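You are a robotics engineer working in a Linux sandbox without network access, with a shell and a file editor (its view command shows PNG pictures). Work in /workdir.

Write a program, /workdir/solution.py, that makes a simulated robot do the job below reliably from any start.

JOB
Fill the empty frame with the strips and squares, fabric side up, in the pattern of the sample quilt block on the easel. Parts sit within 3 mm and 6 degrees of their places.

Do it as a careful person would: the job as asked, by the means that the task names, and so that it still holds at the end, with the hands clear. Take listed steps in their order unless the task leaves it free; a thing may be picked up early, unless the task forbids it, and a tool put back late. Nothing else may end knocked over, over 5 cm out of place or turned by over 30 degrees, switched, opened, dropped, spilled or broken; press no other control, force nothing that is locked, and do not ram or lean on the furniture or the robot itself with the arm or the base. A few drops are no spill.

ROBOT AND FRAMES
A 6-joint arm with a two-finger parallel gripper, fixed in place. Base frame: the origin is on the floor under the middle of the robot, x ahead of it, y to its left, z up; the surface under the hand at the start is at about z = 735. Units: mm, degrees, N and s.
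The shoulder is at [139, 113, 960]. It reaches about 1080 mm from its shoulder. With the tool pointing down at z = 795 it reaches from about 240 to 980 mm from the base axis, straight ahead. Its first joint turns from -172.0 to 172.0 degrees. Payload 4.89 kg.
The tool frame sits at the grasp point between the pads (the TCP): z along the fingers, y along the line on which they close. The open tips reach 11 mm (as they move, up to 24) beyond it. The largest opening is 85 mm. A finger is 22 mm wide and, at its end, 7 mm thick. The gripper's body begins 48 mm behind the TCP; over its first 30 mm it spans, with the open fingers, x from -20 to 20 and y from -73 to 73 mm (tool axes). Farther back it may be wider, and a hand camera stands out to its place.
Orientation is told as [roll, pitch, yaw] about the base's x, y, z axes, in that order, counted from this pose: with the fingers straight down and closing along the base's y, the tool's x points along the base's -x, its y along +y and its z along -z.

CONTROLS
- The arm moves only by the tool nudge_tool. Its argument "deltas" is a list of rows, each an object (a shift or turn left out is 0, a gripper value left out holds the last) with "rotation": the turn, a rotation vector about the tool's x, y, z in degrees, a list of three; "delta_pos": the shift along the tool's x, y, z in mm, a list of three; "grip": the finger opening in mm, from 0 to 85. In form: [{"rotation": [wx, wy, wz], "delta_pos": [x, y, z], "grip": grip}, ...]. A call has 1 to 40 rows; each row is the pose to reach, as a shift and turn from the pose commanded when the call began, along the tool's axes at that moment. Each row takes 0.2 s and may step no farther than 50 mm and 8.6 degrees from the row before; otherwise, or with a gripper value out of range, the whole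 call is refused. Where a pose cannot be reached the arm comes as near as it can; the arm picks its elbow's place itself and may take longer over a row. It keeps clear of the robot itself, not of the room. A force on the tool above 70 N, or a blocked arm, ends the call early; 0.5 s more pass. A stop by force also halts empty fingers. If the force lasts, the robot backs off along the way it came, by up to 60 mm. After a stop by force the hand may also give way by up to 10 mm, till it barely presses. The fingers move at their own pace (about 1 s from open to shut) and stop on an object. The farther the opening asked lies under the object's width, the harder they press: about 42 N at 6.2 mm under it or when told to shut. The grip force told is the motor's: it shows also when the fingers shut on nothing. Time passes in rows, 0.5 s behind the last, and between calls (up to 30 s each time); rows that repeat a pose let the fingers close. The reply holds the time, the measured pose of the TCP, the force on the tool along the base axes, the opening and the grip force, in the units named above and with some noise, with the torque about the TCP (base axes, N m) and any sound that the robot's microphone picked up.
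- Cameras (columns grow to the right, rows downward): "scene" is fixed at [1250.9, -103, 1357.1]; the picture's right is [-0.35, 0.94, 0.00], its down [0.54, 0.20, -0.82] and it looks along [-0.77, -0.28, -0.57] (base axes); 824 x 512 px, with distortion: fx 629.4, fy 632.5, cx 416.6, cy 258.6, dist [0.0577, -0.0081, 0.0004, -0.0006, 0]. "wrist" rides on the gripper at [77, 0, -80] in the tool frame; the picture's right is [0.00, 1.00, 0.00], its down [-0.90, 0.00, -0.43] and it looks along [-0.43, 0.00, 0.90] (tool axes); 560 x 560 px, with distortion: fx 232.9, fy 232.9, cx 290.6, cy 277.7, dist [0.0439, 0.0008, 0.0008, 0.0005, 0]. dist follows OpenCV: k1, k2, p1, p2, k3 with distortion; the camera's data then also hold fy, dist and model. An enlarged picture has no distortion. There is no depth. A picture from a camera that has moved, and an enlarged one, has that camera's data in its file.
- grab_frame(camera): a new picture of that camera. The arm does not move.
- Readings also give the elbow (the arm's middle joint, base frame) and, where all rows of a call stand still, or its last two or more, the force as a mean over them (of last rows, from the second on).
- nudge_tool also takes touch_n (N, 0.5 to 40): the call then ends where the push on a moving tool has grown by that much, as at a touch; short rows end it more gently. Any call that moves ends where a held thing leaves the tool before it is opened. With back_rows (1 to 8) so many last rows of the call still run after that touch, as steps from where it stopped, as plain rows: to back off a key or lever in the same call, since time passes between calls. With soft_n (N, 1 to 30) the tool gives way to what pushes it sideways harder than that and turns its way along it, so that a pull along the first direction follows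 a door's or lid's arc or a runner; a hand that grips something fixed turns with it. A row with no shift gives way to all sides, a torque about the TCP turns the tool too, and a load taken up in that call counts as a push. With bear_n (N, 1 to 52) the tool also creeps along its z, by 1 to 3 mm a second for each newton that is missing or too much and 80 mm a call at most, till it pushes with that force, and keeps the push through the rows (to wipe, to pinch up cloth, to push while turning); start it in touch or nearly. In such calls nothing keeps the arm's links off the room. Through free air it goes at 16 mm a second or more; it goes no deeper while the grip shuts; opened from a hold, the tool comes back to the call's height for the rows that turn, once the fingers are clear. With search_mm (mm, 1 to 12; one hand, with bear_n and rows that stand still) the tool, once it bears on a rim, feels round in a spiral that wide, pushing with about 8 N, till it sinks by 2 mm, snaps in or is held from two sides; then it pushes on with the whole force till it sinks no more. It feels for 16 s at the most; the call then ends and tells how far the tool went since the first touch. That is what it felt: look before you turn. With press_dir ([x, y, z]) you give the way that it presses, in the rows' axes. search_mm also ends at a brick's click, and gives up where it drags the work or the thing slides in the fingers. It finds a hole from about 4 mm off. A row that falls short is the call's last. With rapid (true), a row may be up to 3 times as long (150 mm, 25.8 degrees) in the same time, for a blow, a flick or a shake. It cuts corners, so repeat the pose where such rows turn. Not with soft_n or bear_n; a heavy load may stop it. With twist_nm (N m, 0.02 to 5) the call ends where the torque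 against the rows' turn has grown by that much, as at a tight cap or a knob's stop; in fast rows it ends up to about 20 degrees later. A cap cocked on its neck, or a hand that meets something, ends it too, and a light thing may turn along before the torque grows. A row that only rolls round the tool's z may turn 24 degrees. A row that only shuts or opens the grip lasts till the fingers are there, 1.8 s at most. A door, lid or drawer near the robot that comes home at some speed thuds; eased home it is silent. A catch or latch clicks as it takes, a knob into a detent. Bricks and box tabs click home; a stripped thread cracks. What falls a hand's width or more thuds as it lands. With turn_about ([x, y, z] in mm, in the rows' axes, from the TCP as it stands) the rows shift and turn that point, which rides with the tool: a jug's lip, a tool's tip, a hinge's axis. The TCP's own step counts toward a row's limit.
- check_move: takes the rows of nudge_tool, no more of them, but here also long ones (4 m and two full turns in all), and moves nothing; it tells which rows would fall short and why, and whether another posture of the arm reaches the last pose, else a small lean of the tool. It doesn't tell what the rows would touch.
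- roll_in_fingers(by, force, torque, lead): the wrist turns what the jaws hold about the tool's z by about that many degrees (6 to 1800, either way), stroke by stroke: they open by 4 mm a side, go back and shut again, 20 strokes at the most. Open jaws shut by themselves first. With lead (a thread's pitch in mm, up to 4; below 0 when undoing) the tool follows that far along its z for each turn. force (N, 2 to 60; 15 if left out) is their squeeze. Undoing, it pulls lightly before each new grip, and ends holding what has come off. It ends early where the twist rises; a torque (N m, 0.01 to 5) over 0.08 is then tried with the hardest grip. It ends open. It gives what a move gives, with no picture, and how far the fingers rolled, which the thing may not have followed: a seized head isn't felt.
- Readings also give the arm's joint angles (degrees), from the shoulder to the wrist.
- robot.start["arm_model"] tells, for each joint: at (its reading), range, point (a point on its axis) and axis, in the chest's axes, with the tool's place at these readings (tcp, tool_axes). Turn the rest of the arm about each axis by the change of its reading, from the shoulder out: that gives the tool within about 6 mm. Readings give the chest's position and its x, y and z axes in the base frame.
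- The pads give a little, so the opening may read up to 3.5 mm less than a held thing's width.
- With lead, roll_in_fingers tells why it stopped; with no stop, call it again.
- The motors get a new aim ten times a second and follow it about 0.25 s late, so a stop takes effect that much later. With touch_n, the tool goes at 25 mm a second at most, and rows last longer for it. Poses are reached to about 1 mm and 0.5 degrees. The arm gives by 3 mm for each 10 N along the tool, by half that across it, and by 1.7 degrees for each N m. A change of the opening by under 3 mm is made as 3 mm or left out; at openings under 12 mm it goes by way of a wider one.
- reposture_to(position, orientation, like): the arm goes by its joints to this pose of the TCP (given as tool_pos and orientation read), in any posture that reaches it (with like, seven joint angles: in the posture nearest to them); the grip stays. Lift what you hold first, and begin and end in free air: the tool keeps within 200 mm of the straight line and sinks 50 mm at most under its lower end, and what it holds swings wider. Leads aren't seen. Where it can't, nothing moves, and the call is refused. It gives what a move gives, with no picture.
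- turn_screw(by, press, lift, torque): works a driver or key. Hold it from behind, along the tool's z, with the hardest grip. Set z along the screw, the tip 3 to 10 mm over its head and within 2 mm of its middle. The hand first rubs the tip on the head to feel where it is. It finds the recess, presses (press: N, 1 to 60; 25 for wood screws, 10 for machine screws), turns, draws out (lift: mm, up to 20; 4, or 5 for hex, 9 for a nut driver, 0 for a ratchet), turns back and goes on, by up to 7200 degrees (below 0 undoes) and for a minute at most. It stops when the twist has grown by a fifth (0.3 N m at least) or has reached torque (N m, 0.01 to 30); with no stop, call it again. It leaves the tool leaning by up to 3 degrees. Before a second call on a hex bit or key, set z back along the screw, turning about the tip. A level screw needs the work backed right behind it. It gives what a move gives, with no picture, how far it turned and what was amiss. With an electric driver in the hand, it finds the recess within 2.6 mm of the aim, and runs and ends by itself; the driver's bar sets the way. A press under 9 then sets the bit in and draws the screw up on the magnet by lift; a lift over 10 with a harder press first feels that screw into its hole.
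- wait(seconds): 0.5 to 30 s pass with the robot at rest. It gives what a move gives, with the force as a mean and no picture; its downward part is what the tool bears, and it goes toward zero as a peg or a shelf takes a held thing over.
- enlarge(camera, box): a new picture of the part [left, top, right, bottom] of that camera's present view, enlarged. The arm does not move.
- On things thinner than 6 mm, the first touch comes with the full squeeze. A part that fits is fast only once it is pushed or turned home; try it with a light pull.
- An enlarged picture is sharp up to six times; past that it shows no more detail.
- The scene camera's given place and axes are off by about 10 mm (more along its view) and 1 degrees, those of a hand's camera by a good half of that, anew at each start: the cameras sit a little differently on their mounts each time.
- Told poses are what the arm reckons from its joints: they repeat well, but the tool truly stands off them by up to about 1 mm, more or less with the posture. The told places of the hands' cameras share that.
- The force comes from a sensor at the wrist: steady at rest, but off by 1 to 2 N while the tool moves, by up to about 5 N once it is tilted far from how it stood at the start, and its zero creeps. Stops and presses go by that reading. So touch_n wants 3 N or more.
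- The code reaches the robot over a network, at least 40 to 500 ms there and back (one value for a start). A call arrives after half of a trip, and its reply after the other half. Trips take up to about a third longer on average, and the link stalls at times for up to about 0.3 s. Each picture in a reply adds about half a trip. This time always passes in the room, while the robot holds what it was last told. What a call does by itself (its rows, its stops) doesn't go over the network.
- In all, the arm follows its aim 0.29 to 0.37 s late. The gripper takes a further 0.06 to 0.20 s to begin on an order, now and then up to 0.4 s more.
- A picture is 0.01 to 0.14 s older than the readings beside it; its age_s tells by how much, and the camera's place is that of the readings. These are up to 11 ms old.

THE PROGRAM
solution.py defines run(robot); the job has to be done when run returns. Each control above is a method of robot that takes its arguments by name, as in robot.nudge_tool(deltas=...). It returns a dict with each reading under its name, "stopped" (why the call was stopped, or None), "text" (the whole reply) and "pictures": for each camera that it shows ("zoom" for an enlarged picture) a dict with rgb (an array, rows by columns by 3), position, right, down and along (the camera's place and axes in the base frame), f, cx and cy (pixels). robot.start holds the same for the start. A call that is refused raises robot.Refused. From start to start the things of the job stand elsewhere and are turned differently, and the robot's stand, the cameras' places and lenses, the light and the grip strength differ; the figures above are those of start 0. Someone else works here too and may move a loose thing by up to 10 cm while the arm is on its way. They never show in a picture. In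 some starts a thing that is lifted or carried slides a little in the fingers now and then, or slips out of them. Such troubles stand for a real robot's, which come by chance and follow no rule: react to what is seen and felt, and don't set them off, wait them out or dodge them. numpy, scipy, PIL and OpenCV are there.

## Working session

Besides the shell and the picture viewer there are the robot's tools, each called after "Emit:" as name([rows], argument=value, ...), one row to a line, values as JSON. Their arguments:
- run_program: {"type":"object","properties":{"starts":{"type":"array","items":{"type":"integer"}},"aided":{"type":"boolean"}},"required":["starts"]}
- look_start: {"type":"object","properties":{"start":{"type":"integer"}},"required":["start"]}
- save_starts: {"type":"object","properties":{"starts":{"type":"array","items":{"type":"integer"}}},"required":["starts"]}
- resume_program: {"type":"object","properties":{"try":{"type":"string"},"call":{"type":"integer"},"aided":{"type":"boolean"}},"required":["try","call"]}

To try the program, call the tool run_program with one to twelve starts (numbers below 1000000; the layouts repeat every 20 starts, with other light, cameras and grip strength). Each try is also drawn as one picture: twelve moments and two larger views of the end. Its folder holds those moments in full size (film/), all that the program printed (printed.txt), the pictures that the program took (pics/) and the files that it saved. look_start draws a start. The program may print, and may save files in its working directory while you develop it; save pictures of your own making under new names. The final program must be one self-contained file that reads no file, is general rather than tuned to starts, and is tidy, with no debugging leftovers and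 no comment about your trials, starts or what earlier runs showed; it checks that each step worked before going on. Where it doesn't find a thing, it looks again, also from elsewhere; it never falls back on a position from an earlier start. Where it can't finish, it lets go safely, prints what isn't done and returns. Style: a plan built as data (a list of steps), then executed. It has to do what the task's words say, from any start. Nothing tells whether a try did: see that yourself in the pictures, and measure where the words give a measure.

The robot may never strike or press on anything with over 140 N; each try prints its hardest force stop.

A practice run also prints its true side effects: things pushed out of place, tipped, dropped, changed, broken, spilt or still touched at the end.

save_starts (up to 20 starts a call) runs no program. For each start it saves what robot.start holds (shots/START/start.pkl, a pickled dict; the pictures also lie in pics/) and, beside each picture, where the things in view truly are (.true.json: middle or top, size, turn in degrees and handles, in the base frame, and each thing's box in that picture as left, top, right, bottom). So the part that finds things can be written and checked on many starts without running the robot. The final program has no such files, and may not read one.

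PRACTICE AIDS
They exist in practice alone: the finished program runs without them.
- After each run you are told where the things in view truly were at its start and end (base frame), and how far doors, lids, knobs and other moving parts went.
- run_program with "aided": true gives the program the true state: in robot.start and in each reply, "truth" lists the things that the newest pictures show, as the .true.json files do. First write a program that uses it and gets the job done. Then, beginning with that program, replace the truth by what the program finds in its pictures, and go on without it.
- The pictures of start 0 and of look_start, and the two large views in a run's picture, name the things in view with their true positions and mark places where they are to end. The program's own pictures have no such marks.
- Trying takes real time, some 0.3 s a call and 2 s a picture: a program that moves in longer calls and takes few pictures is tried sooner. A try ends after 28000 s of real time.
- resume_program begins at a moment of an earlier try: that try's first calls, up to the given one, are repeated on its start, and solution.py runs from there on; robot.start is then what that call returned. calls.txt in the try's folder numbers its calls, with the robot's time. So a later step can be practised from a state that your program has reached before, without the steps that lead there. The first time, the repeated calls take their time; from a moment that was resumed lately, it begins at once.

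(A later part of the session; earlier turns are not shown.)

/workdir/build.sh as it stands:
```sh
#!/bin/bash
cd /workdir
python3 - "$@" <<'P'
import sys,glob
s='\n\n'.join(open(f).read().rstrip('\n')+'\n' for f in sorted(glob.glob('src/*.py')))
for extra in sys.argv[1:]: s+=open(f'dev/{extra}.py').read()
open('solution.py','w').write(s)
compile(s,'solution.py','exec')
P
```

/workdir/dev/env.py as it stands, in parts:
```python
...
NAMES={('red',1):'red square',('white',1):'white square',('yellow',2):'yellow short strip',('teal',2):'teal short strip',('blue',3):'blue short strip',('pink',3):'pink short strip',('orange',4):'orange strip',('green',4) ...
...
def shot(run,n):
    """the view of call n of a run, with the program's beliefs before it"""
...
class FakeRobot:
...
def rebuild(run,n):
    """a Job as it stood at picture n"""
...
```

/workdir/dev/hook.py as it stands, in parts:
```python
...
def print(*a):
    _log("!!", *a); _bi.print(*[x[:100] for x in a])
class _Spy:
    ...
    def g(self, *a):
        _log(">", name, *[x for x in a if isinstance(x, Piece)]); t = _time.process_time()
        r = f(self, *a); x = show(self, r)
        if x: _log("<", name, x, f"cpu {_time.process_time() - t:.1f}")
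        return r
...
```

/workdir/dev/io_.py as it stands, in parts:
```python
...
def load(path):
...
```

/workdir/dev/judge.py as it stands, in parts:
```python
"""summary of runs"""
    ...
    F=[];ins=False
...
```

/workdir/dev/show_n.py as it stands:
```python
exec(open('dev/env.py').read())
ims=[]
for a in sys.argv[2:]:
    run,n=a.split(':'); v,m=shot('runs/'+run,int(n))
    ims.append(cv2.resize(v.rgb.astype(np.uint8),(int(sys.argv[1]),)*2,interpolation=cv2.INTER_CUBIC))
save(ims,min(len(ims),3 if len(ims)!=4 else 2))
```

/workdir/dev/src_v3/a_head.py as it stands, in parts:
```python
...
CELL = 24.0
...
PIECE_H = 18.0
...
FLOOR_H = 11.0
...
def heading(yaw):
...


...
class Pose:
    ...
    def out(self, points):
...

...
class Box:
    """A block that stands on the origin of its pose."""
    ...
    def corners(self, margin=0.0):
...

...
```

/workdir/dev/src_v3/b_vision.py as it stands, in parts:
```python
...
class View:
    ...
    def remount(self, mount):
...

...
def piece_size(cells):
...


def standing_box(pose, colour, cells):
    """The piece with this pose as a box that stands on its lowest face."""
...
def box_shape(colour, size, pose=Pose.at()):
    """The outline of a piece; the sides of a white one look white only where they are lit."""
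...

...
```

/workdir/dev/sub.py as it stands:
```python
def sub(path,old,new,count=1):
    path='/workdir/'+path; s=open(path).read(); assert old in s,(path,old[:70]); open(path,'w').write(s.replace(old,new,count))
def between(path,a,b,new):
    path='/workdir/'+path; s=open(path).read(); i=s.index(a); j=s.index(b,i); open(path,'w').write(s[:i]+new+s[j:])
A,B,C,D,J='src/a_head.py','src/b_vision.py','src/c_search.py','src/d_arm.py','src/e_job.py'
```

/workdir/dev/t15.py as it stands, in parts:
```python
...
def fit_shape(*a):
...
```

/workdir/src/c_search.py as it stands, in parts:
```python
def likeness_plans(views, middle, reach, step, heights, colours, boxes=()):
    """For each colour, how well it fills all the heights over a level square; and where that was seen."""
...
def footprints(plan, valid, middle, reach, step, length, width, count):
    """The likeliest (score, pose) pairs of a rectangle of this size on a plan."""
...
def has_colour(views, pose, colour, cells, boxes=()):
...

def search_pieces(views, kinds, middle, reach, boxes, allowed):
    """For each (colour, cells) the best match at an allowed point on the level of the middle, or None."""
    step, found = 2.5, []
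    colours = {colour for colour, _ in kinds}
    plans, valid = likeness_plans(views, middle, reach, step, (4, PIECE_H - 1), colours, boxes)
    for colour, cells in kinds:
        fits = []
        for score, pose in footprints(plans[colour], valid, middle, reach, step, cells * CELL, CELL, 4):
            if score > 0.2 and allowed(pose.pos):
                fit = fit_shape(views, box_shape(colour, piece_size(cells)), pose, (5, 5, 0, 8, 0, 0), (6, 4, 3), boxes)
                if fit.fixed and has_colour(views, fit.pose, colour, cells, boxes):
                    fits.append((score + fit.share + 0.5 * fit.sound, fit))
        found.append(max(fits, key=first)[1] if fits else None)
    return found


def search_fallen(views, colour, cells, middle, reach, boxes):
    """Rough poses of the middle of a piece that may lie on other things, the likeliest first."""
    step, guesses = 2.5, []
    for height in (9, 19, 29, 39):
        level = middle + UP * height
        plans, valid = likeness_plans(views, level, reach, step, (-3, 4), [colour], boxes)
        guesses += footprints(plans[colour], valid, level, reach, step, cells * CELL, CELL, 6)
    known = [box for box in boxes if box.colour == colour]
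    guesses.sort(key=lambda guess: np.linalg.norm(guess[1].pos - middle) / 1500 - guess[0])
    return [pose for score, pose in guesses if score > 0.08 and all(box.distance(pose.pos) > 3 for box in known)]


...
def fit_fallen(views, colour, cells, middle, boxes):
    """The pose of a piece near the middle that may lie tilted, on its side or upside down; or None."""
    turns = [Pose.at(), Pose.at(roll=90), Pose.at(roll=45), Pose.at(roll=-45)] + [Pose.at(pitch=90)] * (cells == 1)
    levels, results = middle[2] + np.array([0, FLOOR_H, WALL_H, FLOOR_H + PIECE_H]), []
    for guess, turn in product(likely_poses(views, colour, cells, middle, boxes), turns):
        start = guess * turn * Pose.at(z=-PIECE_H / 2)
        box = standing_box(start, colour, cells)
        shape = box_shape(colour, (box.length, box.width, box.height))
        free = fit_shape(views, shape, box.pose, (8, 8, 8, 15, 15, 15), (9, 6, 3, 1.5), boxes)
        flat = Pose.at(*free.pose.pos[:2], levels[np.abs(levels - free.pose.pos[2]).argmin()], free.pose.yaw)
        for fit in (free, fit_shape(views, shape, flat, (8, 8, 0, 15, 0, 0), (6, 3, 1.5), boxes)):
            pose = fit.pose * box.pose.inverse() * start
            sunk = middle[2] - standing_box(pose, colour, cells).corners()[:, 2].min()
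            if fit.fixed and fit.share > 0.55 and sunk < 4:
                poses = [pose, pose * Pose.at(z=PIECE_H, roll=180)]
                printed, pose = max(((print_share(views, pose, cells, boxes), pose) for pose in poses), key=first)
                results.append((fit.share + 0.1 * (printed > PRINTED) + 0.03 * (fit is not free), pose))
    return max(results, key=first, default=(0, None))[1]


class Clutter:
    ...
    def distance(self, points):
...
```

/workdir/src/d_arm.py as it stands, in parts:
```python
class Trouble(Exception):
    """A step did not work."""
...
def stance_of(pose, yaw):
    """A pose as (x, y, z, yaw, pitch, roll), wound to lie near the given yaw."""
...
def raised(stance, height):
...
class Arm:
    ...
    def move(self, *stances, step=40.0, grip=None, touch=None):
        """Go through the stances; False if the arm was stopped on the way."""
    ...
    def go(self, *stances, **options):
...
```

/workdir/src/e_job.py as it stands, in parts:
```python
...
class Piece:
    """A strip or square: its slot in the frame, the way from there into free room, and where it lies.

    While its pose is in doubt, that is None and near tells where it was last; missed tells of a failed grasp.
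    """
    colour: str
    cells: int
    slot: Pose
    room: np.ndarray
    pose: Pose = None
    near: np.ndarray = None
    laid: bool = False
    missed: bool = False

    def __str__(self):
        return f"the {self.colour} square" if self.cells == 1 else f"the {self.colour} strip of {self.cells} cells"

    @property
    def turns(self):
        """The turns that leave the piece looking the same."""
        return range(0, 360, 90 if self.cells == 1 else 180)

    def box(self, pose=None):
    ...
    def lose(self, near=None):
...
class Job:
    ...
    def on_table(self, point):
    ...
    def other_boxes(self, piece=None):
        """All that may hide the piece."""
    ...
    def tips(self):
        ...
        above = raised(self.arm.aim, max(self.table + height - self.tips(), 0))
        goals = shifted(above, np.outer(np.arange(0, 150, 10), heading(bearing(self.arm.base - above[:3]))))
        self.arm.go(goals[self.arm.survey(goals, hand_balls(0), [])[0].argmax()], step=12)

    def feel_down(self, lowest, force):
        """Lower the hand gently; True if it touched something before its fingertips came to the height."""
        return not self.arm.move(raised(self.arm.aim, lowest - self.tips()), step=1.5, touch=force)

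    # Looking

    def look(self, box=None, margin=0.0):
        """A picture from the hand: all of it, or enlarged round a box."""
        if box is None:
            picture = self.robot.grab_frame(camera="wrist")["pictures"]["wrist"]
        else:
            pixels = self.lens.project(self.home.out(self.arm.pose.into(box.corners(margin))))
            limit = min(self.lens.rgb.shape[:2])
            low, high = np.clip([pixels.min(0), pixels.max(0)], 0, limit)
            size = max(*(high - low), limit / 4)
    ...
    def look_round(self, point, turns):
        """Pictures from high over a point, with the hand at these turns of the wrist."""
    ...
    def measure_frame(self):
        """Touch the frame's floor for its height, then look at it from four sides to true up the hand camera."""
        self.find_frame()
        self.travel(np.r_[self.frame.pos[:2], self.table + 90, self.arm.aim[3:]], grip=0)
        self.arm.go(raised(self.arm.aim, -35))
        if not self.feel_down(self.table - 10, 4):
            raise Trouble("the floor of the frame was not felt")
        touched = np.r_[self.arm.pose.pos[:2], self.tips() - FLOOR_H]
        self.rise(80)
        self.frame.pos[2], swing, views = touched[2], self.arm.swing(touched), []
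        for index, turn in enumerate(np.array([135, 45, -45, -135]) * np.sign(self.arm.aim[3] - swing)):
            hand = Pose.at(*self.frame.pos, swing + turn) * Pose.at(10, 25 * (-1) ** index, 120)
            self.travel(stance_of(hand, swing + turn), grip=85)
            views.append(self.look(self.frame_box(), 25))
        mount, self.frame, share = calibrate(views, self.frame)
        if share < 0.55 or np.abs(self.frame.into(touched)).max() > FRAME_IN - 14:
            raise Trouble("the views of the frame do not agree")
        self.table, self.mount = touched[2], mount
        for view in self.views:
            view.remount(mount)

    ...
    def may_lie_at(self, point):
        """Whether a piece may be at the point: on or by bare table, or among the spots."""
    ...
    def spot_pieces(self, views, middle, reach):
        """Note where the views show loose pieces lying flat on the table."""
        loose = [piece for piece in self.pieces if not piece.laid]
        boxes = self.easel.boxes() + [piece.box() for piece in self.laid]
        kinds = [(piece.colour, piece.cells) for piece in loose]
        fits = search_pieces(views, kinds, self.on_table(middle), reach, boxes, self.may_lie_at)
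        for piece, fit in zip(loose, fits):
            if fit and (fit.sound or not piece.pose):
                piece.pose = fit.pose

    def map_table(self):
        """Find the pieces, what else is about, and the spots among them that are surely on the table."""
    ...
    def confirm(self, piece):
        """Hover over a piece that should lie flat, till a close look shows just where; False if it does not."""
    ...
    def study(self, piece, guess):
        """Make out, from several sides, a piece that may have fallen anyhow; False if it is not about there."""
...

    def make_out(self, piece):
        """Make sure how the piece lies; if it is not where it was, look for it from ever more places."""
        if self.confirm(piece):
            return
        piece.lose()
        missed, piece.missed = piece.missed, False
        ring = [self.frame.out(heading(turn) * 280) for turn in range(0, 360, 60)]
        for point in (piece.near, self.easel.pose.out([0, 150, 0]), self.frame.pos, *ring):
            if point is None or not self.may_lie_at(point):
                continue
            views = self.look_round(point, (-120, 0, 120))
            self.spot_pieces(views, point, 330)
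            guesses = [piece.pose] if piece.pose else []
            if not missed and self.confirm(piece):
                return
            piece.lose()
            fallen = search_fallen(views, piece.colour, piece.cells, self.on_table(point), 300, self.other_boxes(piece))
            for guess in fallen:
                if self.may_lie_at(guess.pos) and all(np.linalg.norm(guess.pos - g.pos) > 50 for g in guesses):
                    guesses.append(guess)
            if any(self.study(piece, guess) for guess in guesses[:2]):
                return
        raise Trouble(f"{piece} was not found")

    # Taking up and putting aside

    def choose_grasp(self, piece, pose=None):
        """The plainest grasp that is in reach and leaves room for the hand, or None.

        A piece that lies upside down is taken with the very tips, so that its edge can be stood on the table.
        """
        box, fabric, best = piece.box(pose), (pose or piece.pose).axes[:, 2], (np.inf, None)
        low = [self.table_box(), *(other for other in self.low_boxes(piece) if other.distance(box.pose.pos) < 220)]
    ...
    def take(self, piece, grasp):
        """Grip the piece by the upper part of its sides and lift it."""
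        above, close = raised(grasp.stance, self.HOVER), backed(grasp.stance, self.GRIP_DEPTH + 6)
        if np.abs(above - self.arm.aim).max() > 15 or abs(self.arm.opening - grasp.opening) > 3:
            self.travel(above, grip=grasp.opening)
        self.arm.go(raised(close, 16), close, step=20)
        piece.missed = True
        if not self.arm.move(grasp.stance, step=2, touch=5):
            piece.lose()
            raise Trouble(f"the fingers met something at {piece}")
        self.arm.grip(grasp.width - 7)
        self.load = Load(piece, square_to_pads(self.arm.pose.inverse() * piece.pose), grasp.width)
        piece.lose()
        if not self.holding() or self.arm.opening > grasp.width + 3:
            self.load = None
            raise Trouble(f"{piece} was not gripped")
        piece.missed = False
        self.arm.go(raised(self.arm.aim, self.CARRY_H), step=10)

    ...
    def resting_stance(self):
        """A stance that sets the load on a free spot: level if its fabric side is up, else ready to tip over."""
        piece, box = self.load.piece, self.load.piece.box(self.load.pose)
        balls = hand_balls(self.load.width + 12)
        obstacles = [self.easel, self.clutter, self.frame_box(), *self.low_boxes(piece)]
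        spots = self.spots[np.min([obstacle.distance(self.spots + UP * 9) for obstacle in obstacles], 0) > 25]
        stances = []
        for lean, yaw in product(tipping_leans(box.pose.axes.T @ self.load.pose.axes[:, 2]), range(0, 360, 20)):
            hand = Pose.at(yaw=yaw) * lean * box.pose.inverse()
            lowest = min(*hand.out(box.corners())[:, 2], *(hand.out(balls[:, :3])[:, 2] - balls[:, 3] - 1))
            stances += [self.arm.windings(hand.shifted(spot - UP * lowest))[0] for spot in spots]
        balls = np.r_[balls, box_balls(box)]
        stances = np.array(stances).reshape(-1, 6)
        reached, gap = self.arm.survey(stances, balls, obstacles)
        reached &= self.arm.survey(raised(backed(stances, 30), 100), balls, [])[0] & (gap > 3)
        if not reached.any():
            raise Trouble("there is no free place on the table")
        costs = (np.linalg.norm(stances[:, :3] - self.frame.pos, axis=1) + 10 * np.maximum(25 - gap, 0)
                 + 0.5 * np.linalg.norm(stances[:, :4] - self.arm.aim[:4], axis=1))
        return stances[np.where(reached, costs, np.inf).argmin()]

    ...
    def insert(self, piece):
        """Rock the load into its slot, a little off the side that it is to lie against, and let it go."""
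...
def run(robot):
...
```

View /workdir/runs/023_start26/film.png

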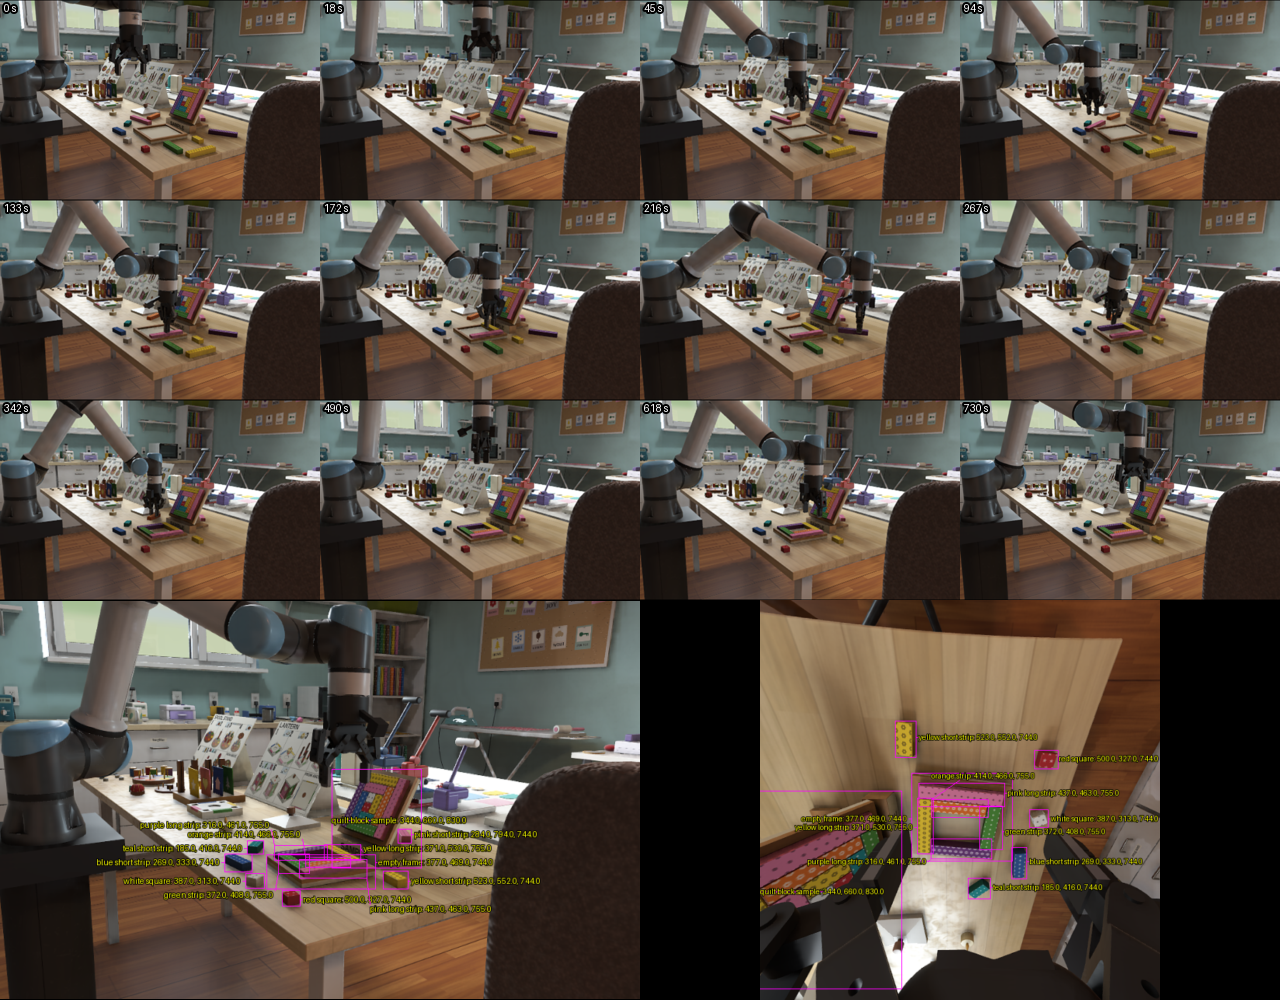

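```bash
cd /workdir && python3 - <<'P'
import sys; sys.path.insert(0,'dev')
from sub import *
between(C,'''def search_pieces(''','''def search_fallen(''','''def overlap(box, others):
    """How deep the box lies in any of the others, in mm."""
    shares = np.array(list(product(np.linspace(-0.45, 0.45, 13), (-0.45, 0, 0.45), (0.05, 0.5, 0.95))))
    points = box.pose.out(shares * (box.length, box.width, box.height))
    return -min((other.distance(points).min() for other in others), default=0)


def search_pieces(views, kinds, middle, reach, boxes, allowed):
    """The best match for each (colour, cells) that is seen at an allowed point on the level of the middle."""
    step, found, taken = 2.5, {}, []
    colours = {colour for colour, _ in kinds}
    plans, valid = likeness_plans(views, middle, reach, step, (4, PIECE_H - 1), colours, boxes)
    for colour, cells in sorted(kinds, key=lambda kind: -kind[1]):
        fits, size = [], piece_size(cells)
        for score, pose in footprints(plans[colour], valid, middle, reach, step, cells * CELL, CELL, 5):
            if score > 0.2 and allowed(pose.pos) and overlap(Box(pose, *size), taken) < 7:
                fit = fit_shape(views, box_shape(colour, size), pose, (5, 5, 0, 8, 0, 0), (6, 4, 3), boxes)
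                if fit.fixed and has_colour(views, fit.pose, colour, cells, boxes):
                    fits.append((score + fit.share + 0.5 * fit.sound, fit))
        if fits:
            fit = found[colour, cells] = max(fits, key=first)[1]
            taken += [Box(fit.pose, *size)] * int(fit.sound)
    return found


''')
sub(C,'''            sunk = middle[2] - standing_box(pose, colour, cells).corners()[:, 2].min()
            if fit.fixed and fit.share > 0.55 and sunk < 4:
''','''            placed = standing_box(pose, colour, cells)
            sunk = max(middle[2] - placed.corners()[:, 2].min(), overlap(placed, boxes))
            if fit.fixed and fit.share > 0.55 and sunk < 4:
''')
sub(J,'''        for piece, fit in zip(loose, fits):
            if fit and''','''        for piece, fit in zip(loose, map(fits.get, kinds)):
            if fit and''')
sub(J,'''    While its pose is in doubt, that is None and near tells where it was last; missed tells of a failed grasp.
''','''    While its pose is in doubt, that is None and near tells where it was last. A piece that is disturbed may
    have fallen anyhow; one that the fingers have missed is not trusted to lie as a single look shows.
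''')
sub(J,'''    missed: bool = False
''','''    disturbed: bool = False
    missed: bool = False
''')
sub(J,'''        piece.missed = True
''','''        piece.disturbed = piece.missed = True
''')
between(J,'''    def make_out(self, piece):''','''    # Taking up and putting aside''','''    def guesses(self, piece, views, point):
        """Rough poses, well apart, in which the views of a point may show the piece."""
        guesses = [piece.pose] if piece.pose else []
        if piece.disturbed:
            boxes = self.other_boxes(piece)
            for guess in search_fallen(views, piece.colour, piece.cells, self.on_table(point), 300, boxes):
                if self.may_lie_at(guess.pos) and all(np.linalg.norm(guess.pos - g.pos) > 50 for g in guesses):
                    guesses.append(guess)
        return guesses[:2]

    def make_out(self, piece):
        """Make sure how the piece lies; if it is not where it was, look for it from ever more places."""
        if self.confirm(piece):
            return
        piece.lose()
        missed, piece.missed = piece.missed, False
        ring = [self.frame.out(heading(turn) * 280) for turn in range(0, 360, 60)]
        for point in (piece.near, self.easel.pose.out([0, 150, 0]), self.frame.pos, *ring):
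            if point is not None:
                views = self.look_round(point, (-120, 0, 120))
                self.spot_pieces(views, point, 330)
                if not missed and self.confirm(piece):
                    return
                guesses, piece.pose = self.guesses(piece, views, point), None
                if any(self.study(piece, guess) for guess in guesses):
                    return
        piece.disturbed = True
        raise Trouble(f"{piece} was not found")

''')
P
grep -n "def look_round" -A 10 src/e_job.py; cat > dev/t22.py <<'P'
"""initial map on all logged runs"""
exec(open('dev/env.py').read())
from multiprocessing import Pool
def one(run):
    M=pickle.load(open(f'{run}/meta.pkl','rb')); k=[m['n'] for m in M if m['easel'] is not None][0]
    _,m0=shot(run,k); st=int(run.split('start')[-1])%20
    j=Job(FakeRobot(pickle.load(open(f'shots/{st}/start.pkl','rb'))))
    vs=[shot(run,i)[0] for i in [m['n'] for m in M if m['easel'] is None][:-5]]
    for v in vs: v.remount(m0['mount']); v.tint[:2]=m0['tint']
    j.views,j.table,j.tint,j.mount,j.frame,j.easel,j.pieces=vs,m0['table'],m0['tint'],m0['mount'],m0['frame'],m0['easel'],m0['pieces']
    for p in j.pieces: p.pose=None
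    j.map_table(); T=[m for m in M if m['easel'] is None][-1]['truth']; out=[]
    for p in j.pieces:
        t=T.get(NAMES[p.colour,p.cells])
        if not p.pose: out.append(f'{p} missing')
        elif not t or np.linalg.norm(p.pose.pos[:2]-t['centre'][:2])>5: out.append(f'{p} WRONG {p.pose.pos.round()} {t and t["centre"]}')
    return run[5:],out
with Pool(4) as pool:
    for r in pool.imap(one,sorted(sum((glob.glob(f'runs/{a}*') for a in sys.argv[1:]),[]))): print(*r)
P
nproc; python3 dev/t22.py 014 015 016 017 023
```

```text
204:    def look_round(self, point, turns):
205-        """Pictures from high over a point, with the hand at these turns of the wrist."""
206-        out = (point - self.arm.base) * (1, 1, 0)
207-        above = self.arm.base + out * np.clip(np.linalg.norm(out), 350, 790) / np.linalg.norm(out)
208-        yaws, views = self.arm.swing(above) + np.array(turns), []
209-        for yaw in sorted(yaws, key=lambda yaw: yaw * np.sign(yaws.mean() - self.arm.aim[3] + 1e-6)):
210-            self.travel(np.r_[above[:2], self.table + self.SURVEY_H, yaw, 0, 0], grip=85)
211-            views.append(self.look())
212-        return views
213-
214-    def look_closely(self, box):
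2
014_start21 ['the white square WRONG [ 598. -580.  735.] [588.0, -579.0, 744.0]']
014_start26 ['the pink strip of 3 cells missing']
015_start20 []
015_start23 []
015_start25 []
015_start40 []
015_start55 []
015_start56 []
016_start42 []
016_start44 []
016_start47 ['the white square WRONG [ 742. -534.  735.] [729.0, -528.0, 744.0]']
016_start48 []
016_start49 []
016_start50 []
016_start51 []
017_start52 []
017_start53 []
017_start54 []
017_start57 []
017_start58 []
017_start59 []
023_start26 ['the pink strip of 3 cells missing']
023_start37 []
023_start53 []
023_start55 []
023_start56 []
023_start57 []
```

```bash
cd /workdir && (python3 dev/t12.py 014 015 017 018 019 020 > dev/t12.out &  python3 dev/t12.py 021 023 > dev/t12b.out; wait); cat dev/t12.out dev/t12b.out | grep -c .; grep -hE 'BAD|NONE' dev/t12.out dev/t12b.out; python3 dev/judge.py 023; awk '/> lay the white square/{f=1} f' runs/023_start56/log.txt | cut -c1-200 | head -24
```

```text
82
021_start57 150 green 4 err [-0.3 11.1 -5.6] tilt 180 122 z 749.0 10s BAD
023_start26 {'look_round': 9, 'set_aside': 2, 'push': 5, 'study the': 8, 'shove': 6, 'recover': 8} gap -0.4 proud 0.2 Fz [0.1 0.1 0.5] print 0.059
      lay the pink strip of 3 cells: the pink strip of 3 cells is out of the hand's reach
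      lay the pink strip of 3 cells: the pink strip of 3 cells was not gripped
      lay the pink strip of 3 cells: the pink strip of 3 cells is out of the hand's reach
      lay the pink strip of 3 cells: the pink strip of 3 cells is out of the hand's reach
      lay the pink strip of 3 cells: the pink strip of 3 cells is out of the hand's reach
      lay the pink strip of 3 cells: the pink strip of 3 cells was not gripped
      lay the pink strip of 3 cells: the pink strip of 3 cells is out of the hand's reach
      lay the pink strip of 3 cells: the pink strip of 3 cells is out of the hand's reach
      Not done: lay the pink strip of 3 cells; lay the blue strip of 3 cells; lay the teal strip of 2 cells; lay 
023_start37 {'look_round': 8, 'push': 10, 'recover': 5, 'study the': 3, 'set_aside': 3} gap 0.3 proud 0.3 Fz [1.1 1.4 1.5] print 0.057
      lay the purple strip of 5 cells: the purple strip of 5 cells was not gripped
      lay the green strip of 4 cells: the arm was stopped: stopped in row 5: the held thing left the tool; the co
      lay the blue strip of 3 cells: the arm was stopped: stopped in row 9: the held thing left the tool; the com
      lay the white square: the arm was stopped: stopped in row 5: the held thing left the tool; the commanded po
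023_start53 {'look_round': 1, 'push': 10, 'set_aside': 1, 'recover': 1} gap -0.1 proud 0.2 Fz [0.4 0.5 0.5] print 0.058
023_start55 {'look_round': 3, 'push': 10, 'recover': 2, 'set_aside': 1} gap -0.0 proud 0.2 Fz [0.1 0.1 0.5] print 0.059
      lay the pink strip of 3 cells: the arm was stopped: stopped in row 5: the held thing left the tool; the com
023_start56 {'look_round': 2, 'push': 10, 'set_aside': 1, 'recover': 2, 'study the': 1} gap -0.2 proud 0.2 Fz [0.1 0.2 0.3] print 0.059
      lay the white square: the fingers met something at the white square
023_start57 {'look_round': 2, 'push': 10, 'recover': 2, 'set_aside': 1} gap -0.1 proud 0.3 Fz [0.  0.  0.1] print 0.059
      lay the purple strip of 5 cells: the arm was stopped: stopped in row 5: the held thing left the tool; the c
> lay the white square
   #302 t596 n5  [476.4, -476.6, 822.7] [0.3, -0.1, 163.3] F [-0.3, -0.4, -0.1] M [0.06, -0.04, 0.01] op 36.4 0.0  
  fit#303 white d [ 0.51  0.34  0.   -0.02  0.    0.  ] [8 8 8 8] [8 8 8 8] 1.0 
  print 0.068
> take the white square
   #304 t598 n4  [476.2, -476.7, 781.9] [0.2, 0.0, 163.3] F [-0.2, -0.3, -0.2] M [0.03, -0.01, 0.0] op 36.4 0.0  
   #305 t600 n8 T [476.3, -476.9, 770.4] [0.3, 0.0, 163.3] F [-0.3, -0.2, 0.1] M [0.03, -0.02, 0.02] op 36.4 0.1 stopped in row 8: the force on the tool changed by as much a 
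!! lay the white square: the fingers met something at the white square
> recover
   #306 t602 n3  [476.5, -476.6, 770.3] [0.2, 0.0, 163.3] F [0.02, 0.76, 0.21] M [0.1, -0.05, 0.03] op 43.2 0.1  
   #307 t604 n7  [476.1, -476.8, 836.5] [0.2, 0.0, 163.3] F [-0.4, -0.2, -0.4] M [0.04, -0.06, -0.01] op 43.5 0.1  
> lay the white square
> look_round
   #308 t606 n7  [475.2, -475.7, 1049.1] [-0.1, 0.0, 179.0] F [-0.2, -0.1, -0.3] M [0.02, -0.02, -0.01] op 85.2 0.1  
   #310 t611 n17  [475.4, -475.6, 1048.8] [-0.2, 0.1, -60.9] F [0.2, -0.2, -0.2] M [0.03, 0.04, 0.0] op 85.2 0.0  
   #312 t615 n16  [475.5, -475.5, 1049.3] [0.1, 0.2, 58.7] F [0.0, -0.1, -0.3] M [0.02, -0.01, 0.0] op 85.2 0.0  
> study the white square
   #314 t627 n36  [516.6, -504.3, 843.9] [0.0, -0.1, 145.0] F [0.0, -0.2, 0.5] M [0.02, 0.0, 0.01] op 85.2 0.2  
   #316 t630 n8  [523.6, -462.7, 844.2] [0.2, -0.2, -165.0] F [-0.3, -0.6, -0.2] M [0.07, -0.04, 0.02] op 85.2 0.1  
   #318 t634 n13  [462.3, -427.6, 844.2] [0.3, 0.1, -74.7] F [0.2, -0.4, 0.2] M [0.07, 0.04, 0.0] op 85.2 0.1  
   #320 t637 n13  [427.3, -489.3, 844.1] [0.1, -0.1, 14.9] F [0.2, 0.3, 0.3] M [-0.04, 0.04, 0.01] op 85.2 0.1  
  fit#321 None d [ 0.   -0.8   0.   -0.29  0.    0.  ] [ 0  0  7 20] [ 0  0  7 20] 0.96 
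< study True [array([ 475.54, -475.39,  734.3 , -106.97,    0.  ,    0.  ])] cpu 9.7
> take the white square
```

```bash
cd /workdir && cat > dev/t15.py <<'P'
exec(open('dev/env.py').read())
run='runs/021_start57'
j=rebuild(run,156); p=[p for p in j.pieces if p.colour=='green'][0]; p.pose=None
t=j.truth['green strip']; print(t)
vs=[shot(run,n)[0] for n in (150,152,154,156)]
_f=fit_shape
def fit_shape(*a):
    f=_f(*a)
    if f.share>0.5: print(stance_of(f.pose,0).round(1),round(f.share,2),f.hits,f.sought,f.fixed)
    return f
_o=overlap
def overlap(b,o):
    r=_o(b,o)
    if r>4: print('   overlap',r.round(1))
    return r
print(stance_of(fit_fallen(vs,'green',4,j.on_table(t['centre']),j.other_boxes(p)),0))
P
python3 dev/t15.py; grep -A3 '< study' runs/021_start57/log.txt | cut -c1-150 | head -12; python3 dev/show_n.py 500 021_start57:150 021_start57:152 021_start57:154 021_start57:156
```

```text
{'name': 'green strip', 'centre': [252.0, -338.0, 749.0], 'size': [96.0, 24.0, 18.0], 'yaw': 180.0, 'tilt': 122, 'foot_top_z': [734.0, 764.0]}
[ 251.6 -330.9  734.5  179.5    0.1   15.3] 0.6 [ 16 119   8  88] [ 32 160  32 160] True
[ 251.7 -326.9  734.6  179.4    0.1    0.2] 1.0 [ 32 160  32 160] [ 32 160  32 160] True
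[ 251.7 -326.9  734.4  179.4    0.     0. ] 1.0 [ 32 160  32 160] [ 32 160  32 160] True
[ 251.4 -321.6  738.   179.5    0.   -35.4] 0.71 [ 15 118  16 125] [ 32 160  32 160] True
[ 251.7 -326.9  734.4  179.4    0.     0. ] 1.0 [ 32 160  32 160] [ 32 160  32 160] True
[ 251.5 -316.9  738.2  179.5   -0.1  -54.9] 0.71 [ 21 118  19 113] [ 32 160  32 160] True
[ 251.6 -330.9  734.5   -0.5   -0.1  -15.3] 0.6 [  8  88  16 119] [ 32 160  32 160] True
[ 251.7 -326.9  734.6   -0.6   -0.1   -0.2] 1.0 [ 32 160  32 160] [ 32 160  32 160] True
[ 251.7 -326.9  734.4   -0.6    0.     0. ] 1.0 [ 32 160  32 160] [ 32 160  32 160] True
[ 251.5 -316.9  738.2   -0.5    0.1   54.9] 0.71 [ 19 113  21 119] [ 32 160  32 160] True
[ 251.4 -321.6  738.1   -0.5    0.1   35.4] 0.71 [ 16 125  14 118] [ 32 160  32 160] True
[ 251.7 -326.9  734.4   -0.6    0.     0. ] 1.0 [ 32 160  32 160] [ 32 160  32 160] True
[ 251.6 -330.9  734.5  179.5    0.1   15.3] 0.6 [ 16 119   8  88] [ 32 160  32 160] True
[ 251.7 -326.9  734.6  179.4    0.1    0.2] 1.0 [ 32 160  32 160] [ 32 160  32 160] True
[ 251.7 -326.9  734.4  179.4    0.     0. ] 1.0 [ 32 160  32 160] [ 32 160  32 160] True
[ 251.4 -321.6  738.   179.5    0.   -35.4] 0.71 [ 15 118  16 125] [ 32 160  32 160] True
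[ 251.7 -326.9  734.4  179.4    0.     0. ] 1.0 [ 32 160  32 160] [ 32 160  32 160] True
[ 251.5 -316.9  738.1  179.5   -0.1  -54.8] 0.71 [ 21 119  18 115] [ 32 160  32 160] True
[ 251.6 -330.9  734.5   -0.5   -0.1  -15.3] 0.6 [  8  88  16 119] [ 32 160  32 160] True
[ 251.7 -326.9  734.6   -0.6   -0.1   -0.2] 1.0 [ 32 160  32 160] [ 32 160  32 160] True
[ 251.7 -326.9  734.4   -0.6    0.     0. ] 1.0 [ 32 160  32 160] [ 32 160  32 160] True
[ 251.5 -316.9  738.2   -0.5    0.1   54.9] 0.7 [ 19 110  21 119] [ 32 160  32 160] True
[ 251.4 -321.6  738.    -0.5   -0.    35.4] 0.71 [ 16 125  15 118] [ 32 160  32 160] True
[ 251.7 -326.9  734.4   -0.6    0.     0. ] 1.0 [ 32 160  32 160] [ 32 160  32 160] True
[ 251.6 -330.9  734.5   -0.5   -0.1  -15.3] 0.6 [  8  88  16 119] [ 32 160  32 160] True
[ 251.7 -326.9  734.6   -0.6   -0.1   -0.1] 1.0 [ 32 160  32 160] [ 32 160  32 160] True
[ 251.7 -326.9  734.4   -0.6    0.     0. ] 1.0 [ 32 160  32 160] [ 32 160  32 160] True
[ 251.5 -331.9  738.1   -0.5   -0.1  -32.8] 0.71 [ 15 120  17 121] [ 32 160  32 160] True
[ 251.7 -326.9  734.4   -0.6    0.     0. ] 1.0 [ 32 160  32 160] [ 32 160  32 160] True
[ 251.5 -336.7  738.    -0.5   -0.1  -52.9] 0.74 [ 19 124  22 119] [ 32 160  32 160] True
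[ 251.69 -326.86  752.4   179.44    0.    180.  ]
< study_sample easel [ 318.17 -738.65  734.4   175.13    0.      0.  ] cpu 2.3
> map_table
< map_table missing [] cpu 6.8
> lay the pink strip of 6 cells
--
< study True [array([ 358.49, -343.11,  752.4 ,  175.8 ,    0.  ,  180.  ])] cpu 8.9
> take the green strip of 4 cells
   #130 t314 n5  [347.5, -342.0, 826.9] [-0.2, 0.3, -4.3] F [-0.3, 0.7, -0.5] M [-0.11, -0.06, -0.01] op 36.4 0.1  
   #131 t316 n4  [347.3, -342.2, 785.9] [-0.1, 0.3, -4.2] F [-0.2, -0.1, -0.6] M [0.03, -0.07, 0.01] op 36.4 0.1  
--
< study True [array([ 251.68, -326.86,  752.4 ,  179.44,    0.  ,  180.  ])] cpu 8.9
> take the green strip of 4 cells
```

View /workdir/dev/t.png

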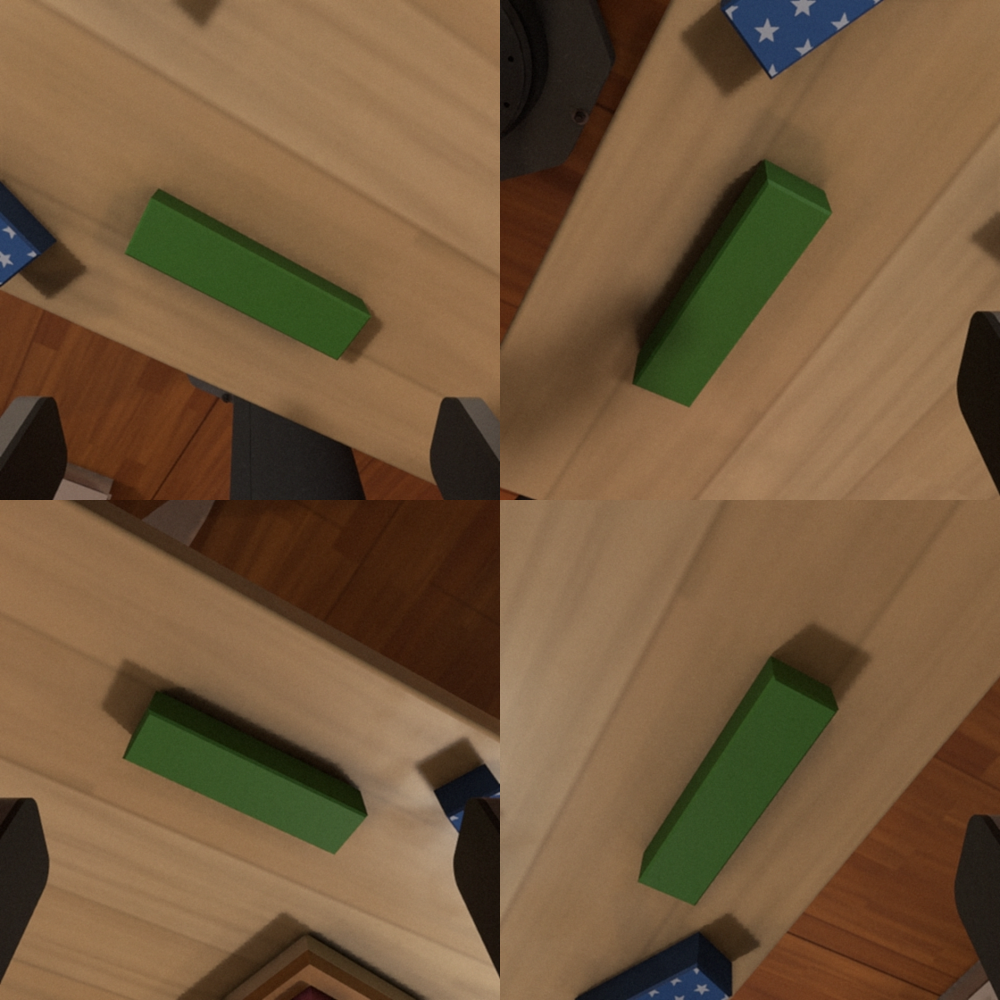

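```bash
cd /workdir && python3 - <<'P'
import sys; sys.path.insert(0,'dev')
from sub import *
sub(J,'''        if not self.arm.move(grasp.stance, step=2, touch=5):
''','''        if not any(self.arm.move(grasp.stance, step=2, touch=5) for _ in range(2)):
''')
sub(J,'''    # Looking

''','''    def feel_floor(self):
        """The height under the hand at which two touches in a row agree."""
        height = np.inf
        while self.feel_down(self.table - 10, 4):
            if height - self.tips() < 1:
                return self.tips()
            height = self.tips()
            self.arm.go(raised(self.arm.aim, 6))
        raise Trouble("the floor of the frame was not felt")

    # Looking

''')
sub(J,'''        if not self.feel_down(self.table - 10, 4):
            raise Trouble("the floor of the frame was not felt")
        touched = np.r_[self.arm.pose.pos[:2], self.tips() - FLOOR_H]
''','''        touched = np.r_[self.arm.pose.pos[:2], self.feel_floor() - FLOOR_H]
''')
sub(J,'''        costs = (np.linalg.norm(stances[:, :3] - self.frame.pos, axis=1) + 10 * np.maximum(25 - gap, 0)
''','''        costs = (np.linalg.norm(stances[:, :3] - self.frame.pos, axis=1) + 10 * np.maximum(25 - gap, 0)
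                 + 4 * np.maximum(90 - self.clutter.distance(stances[:, :3]), 0)
''')
P
./build.sh hook
```

```text
(no output)
```

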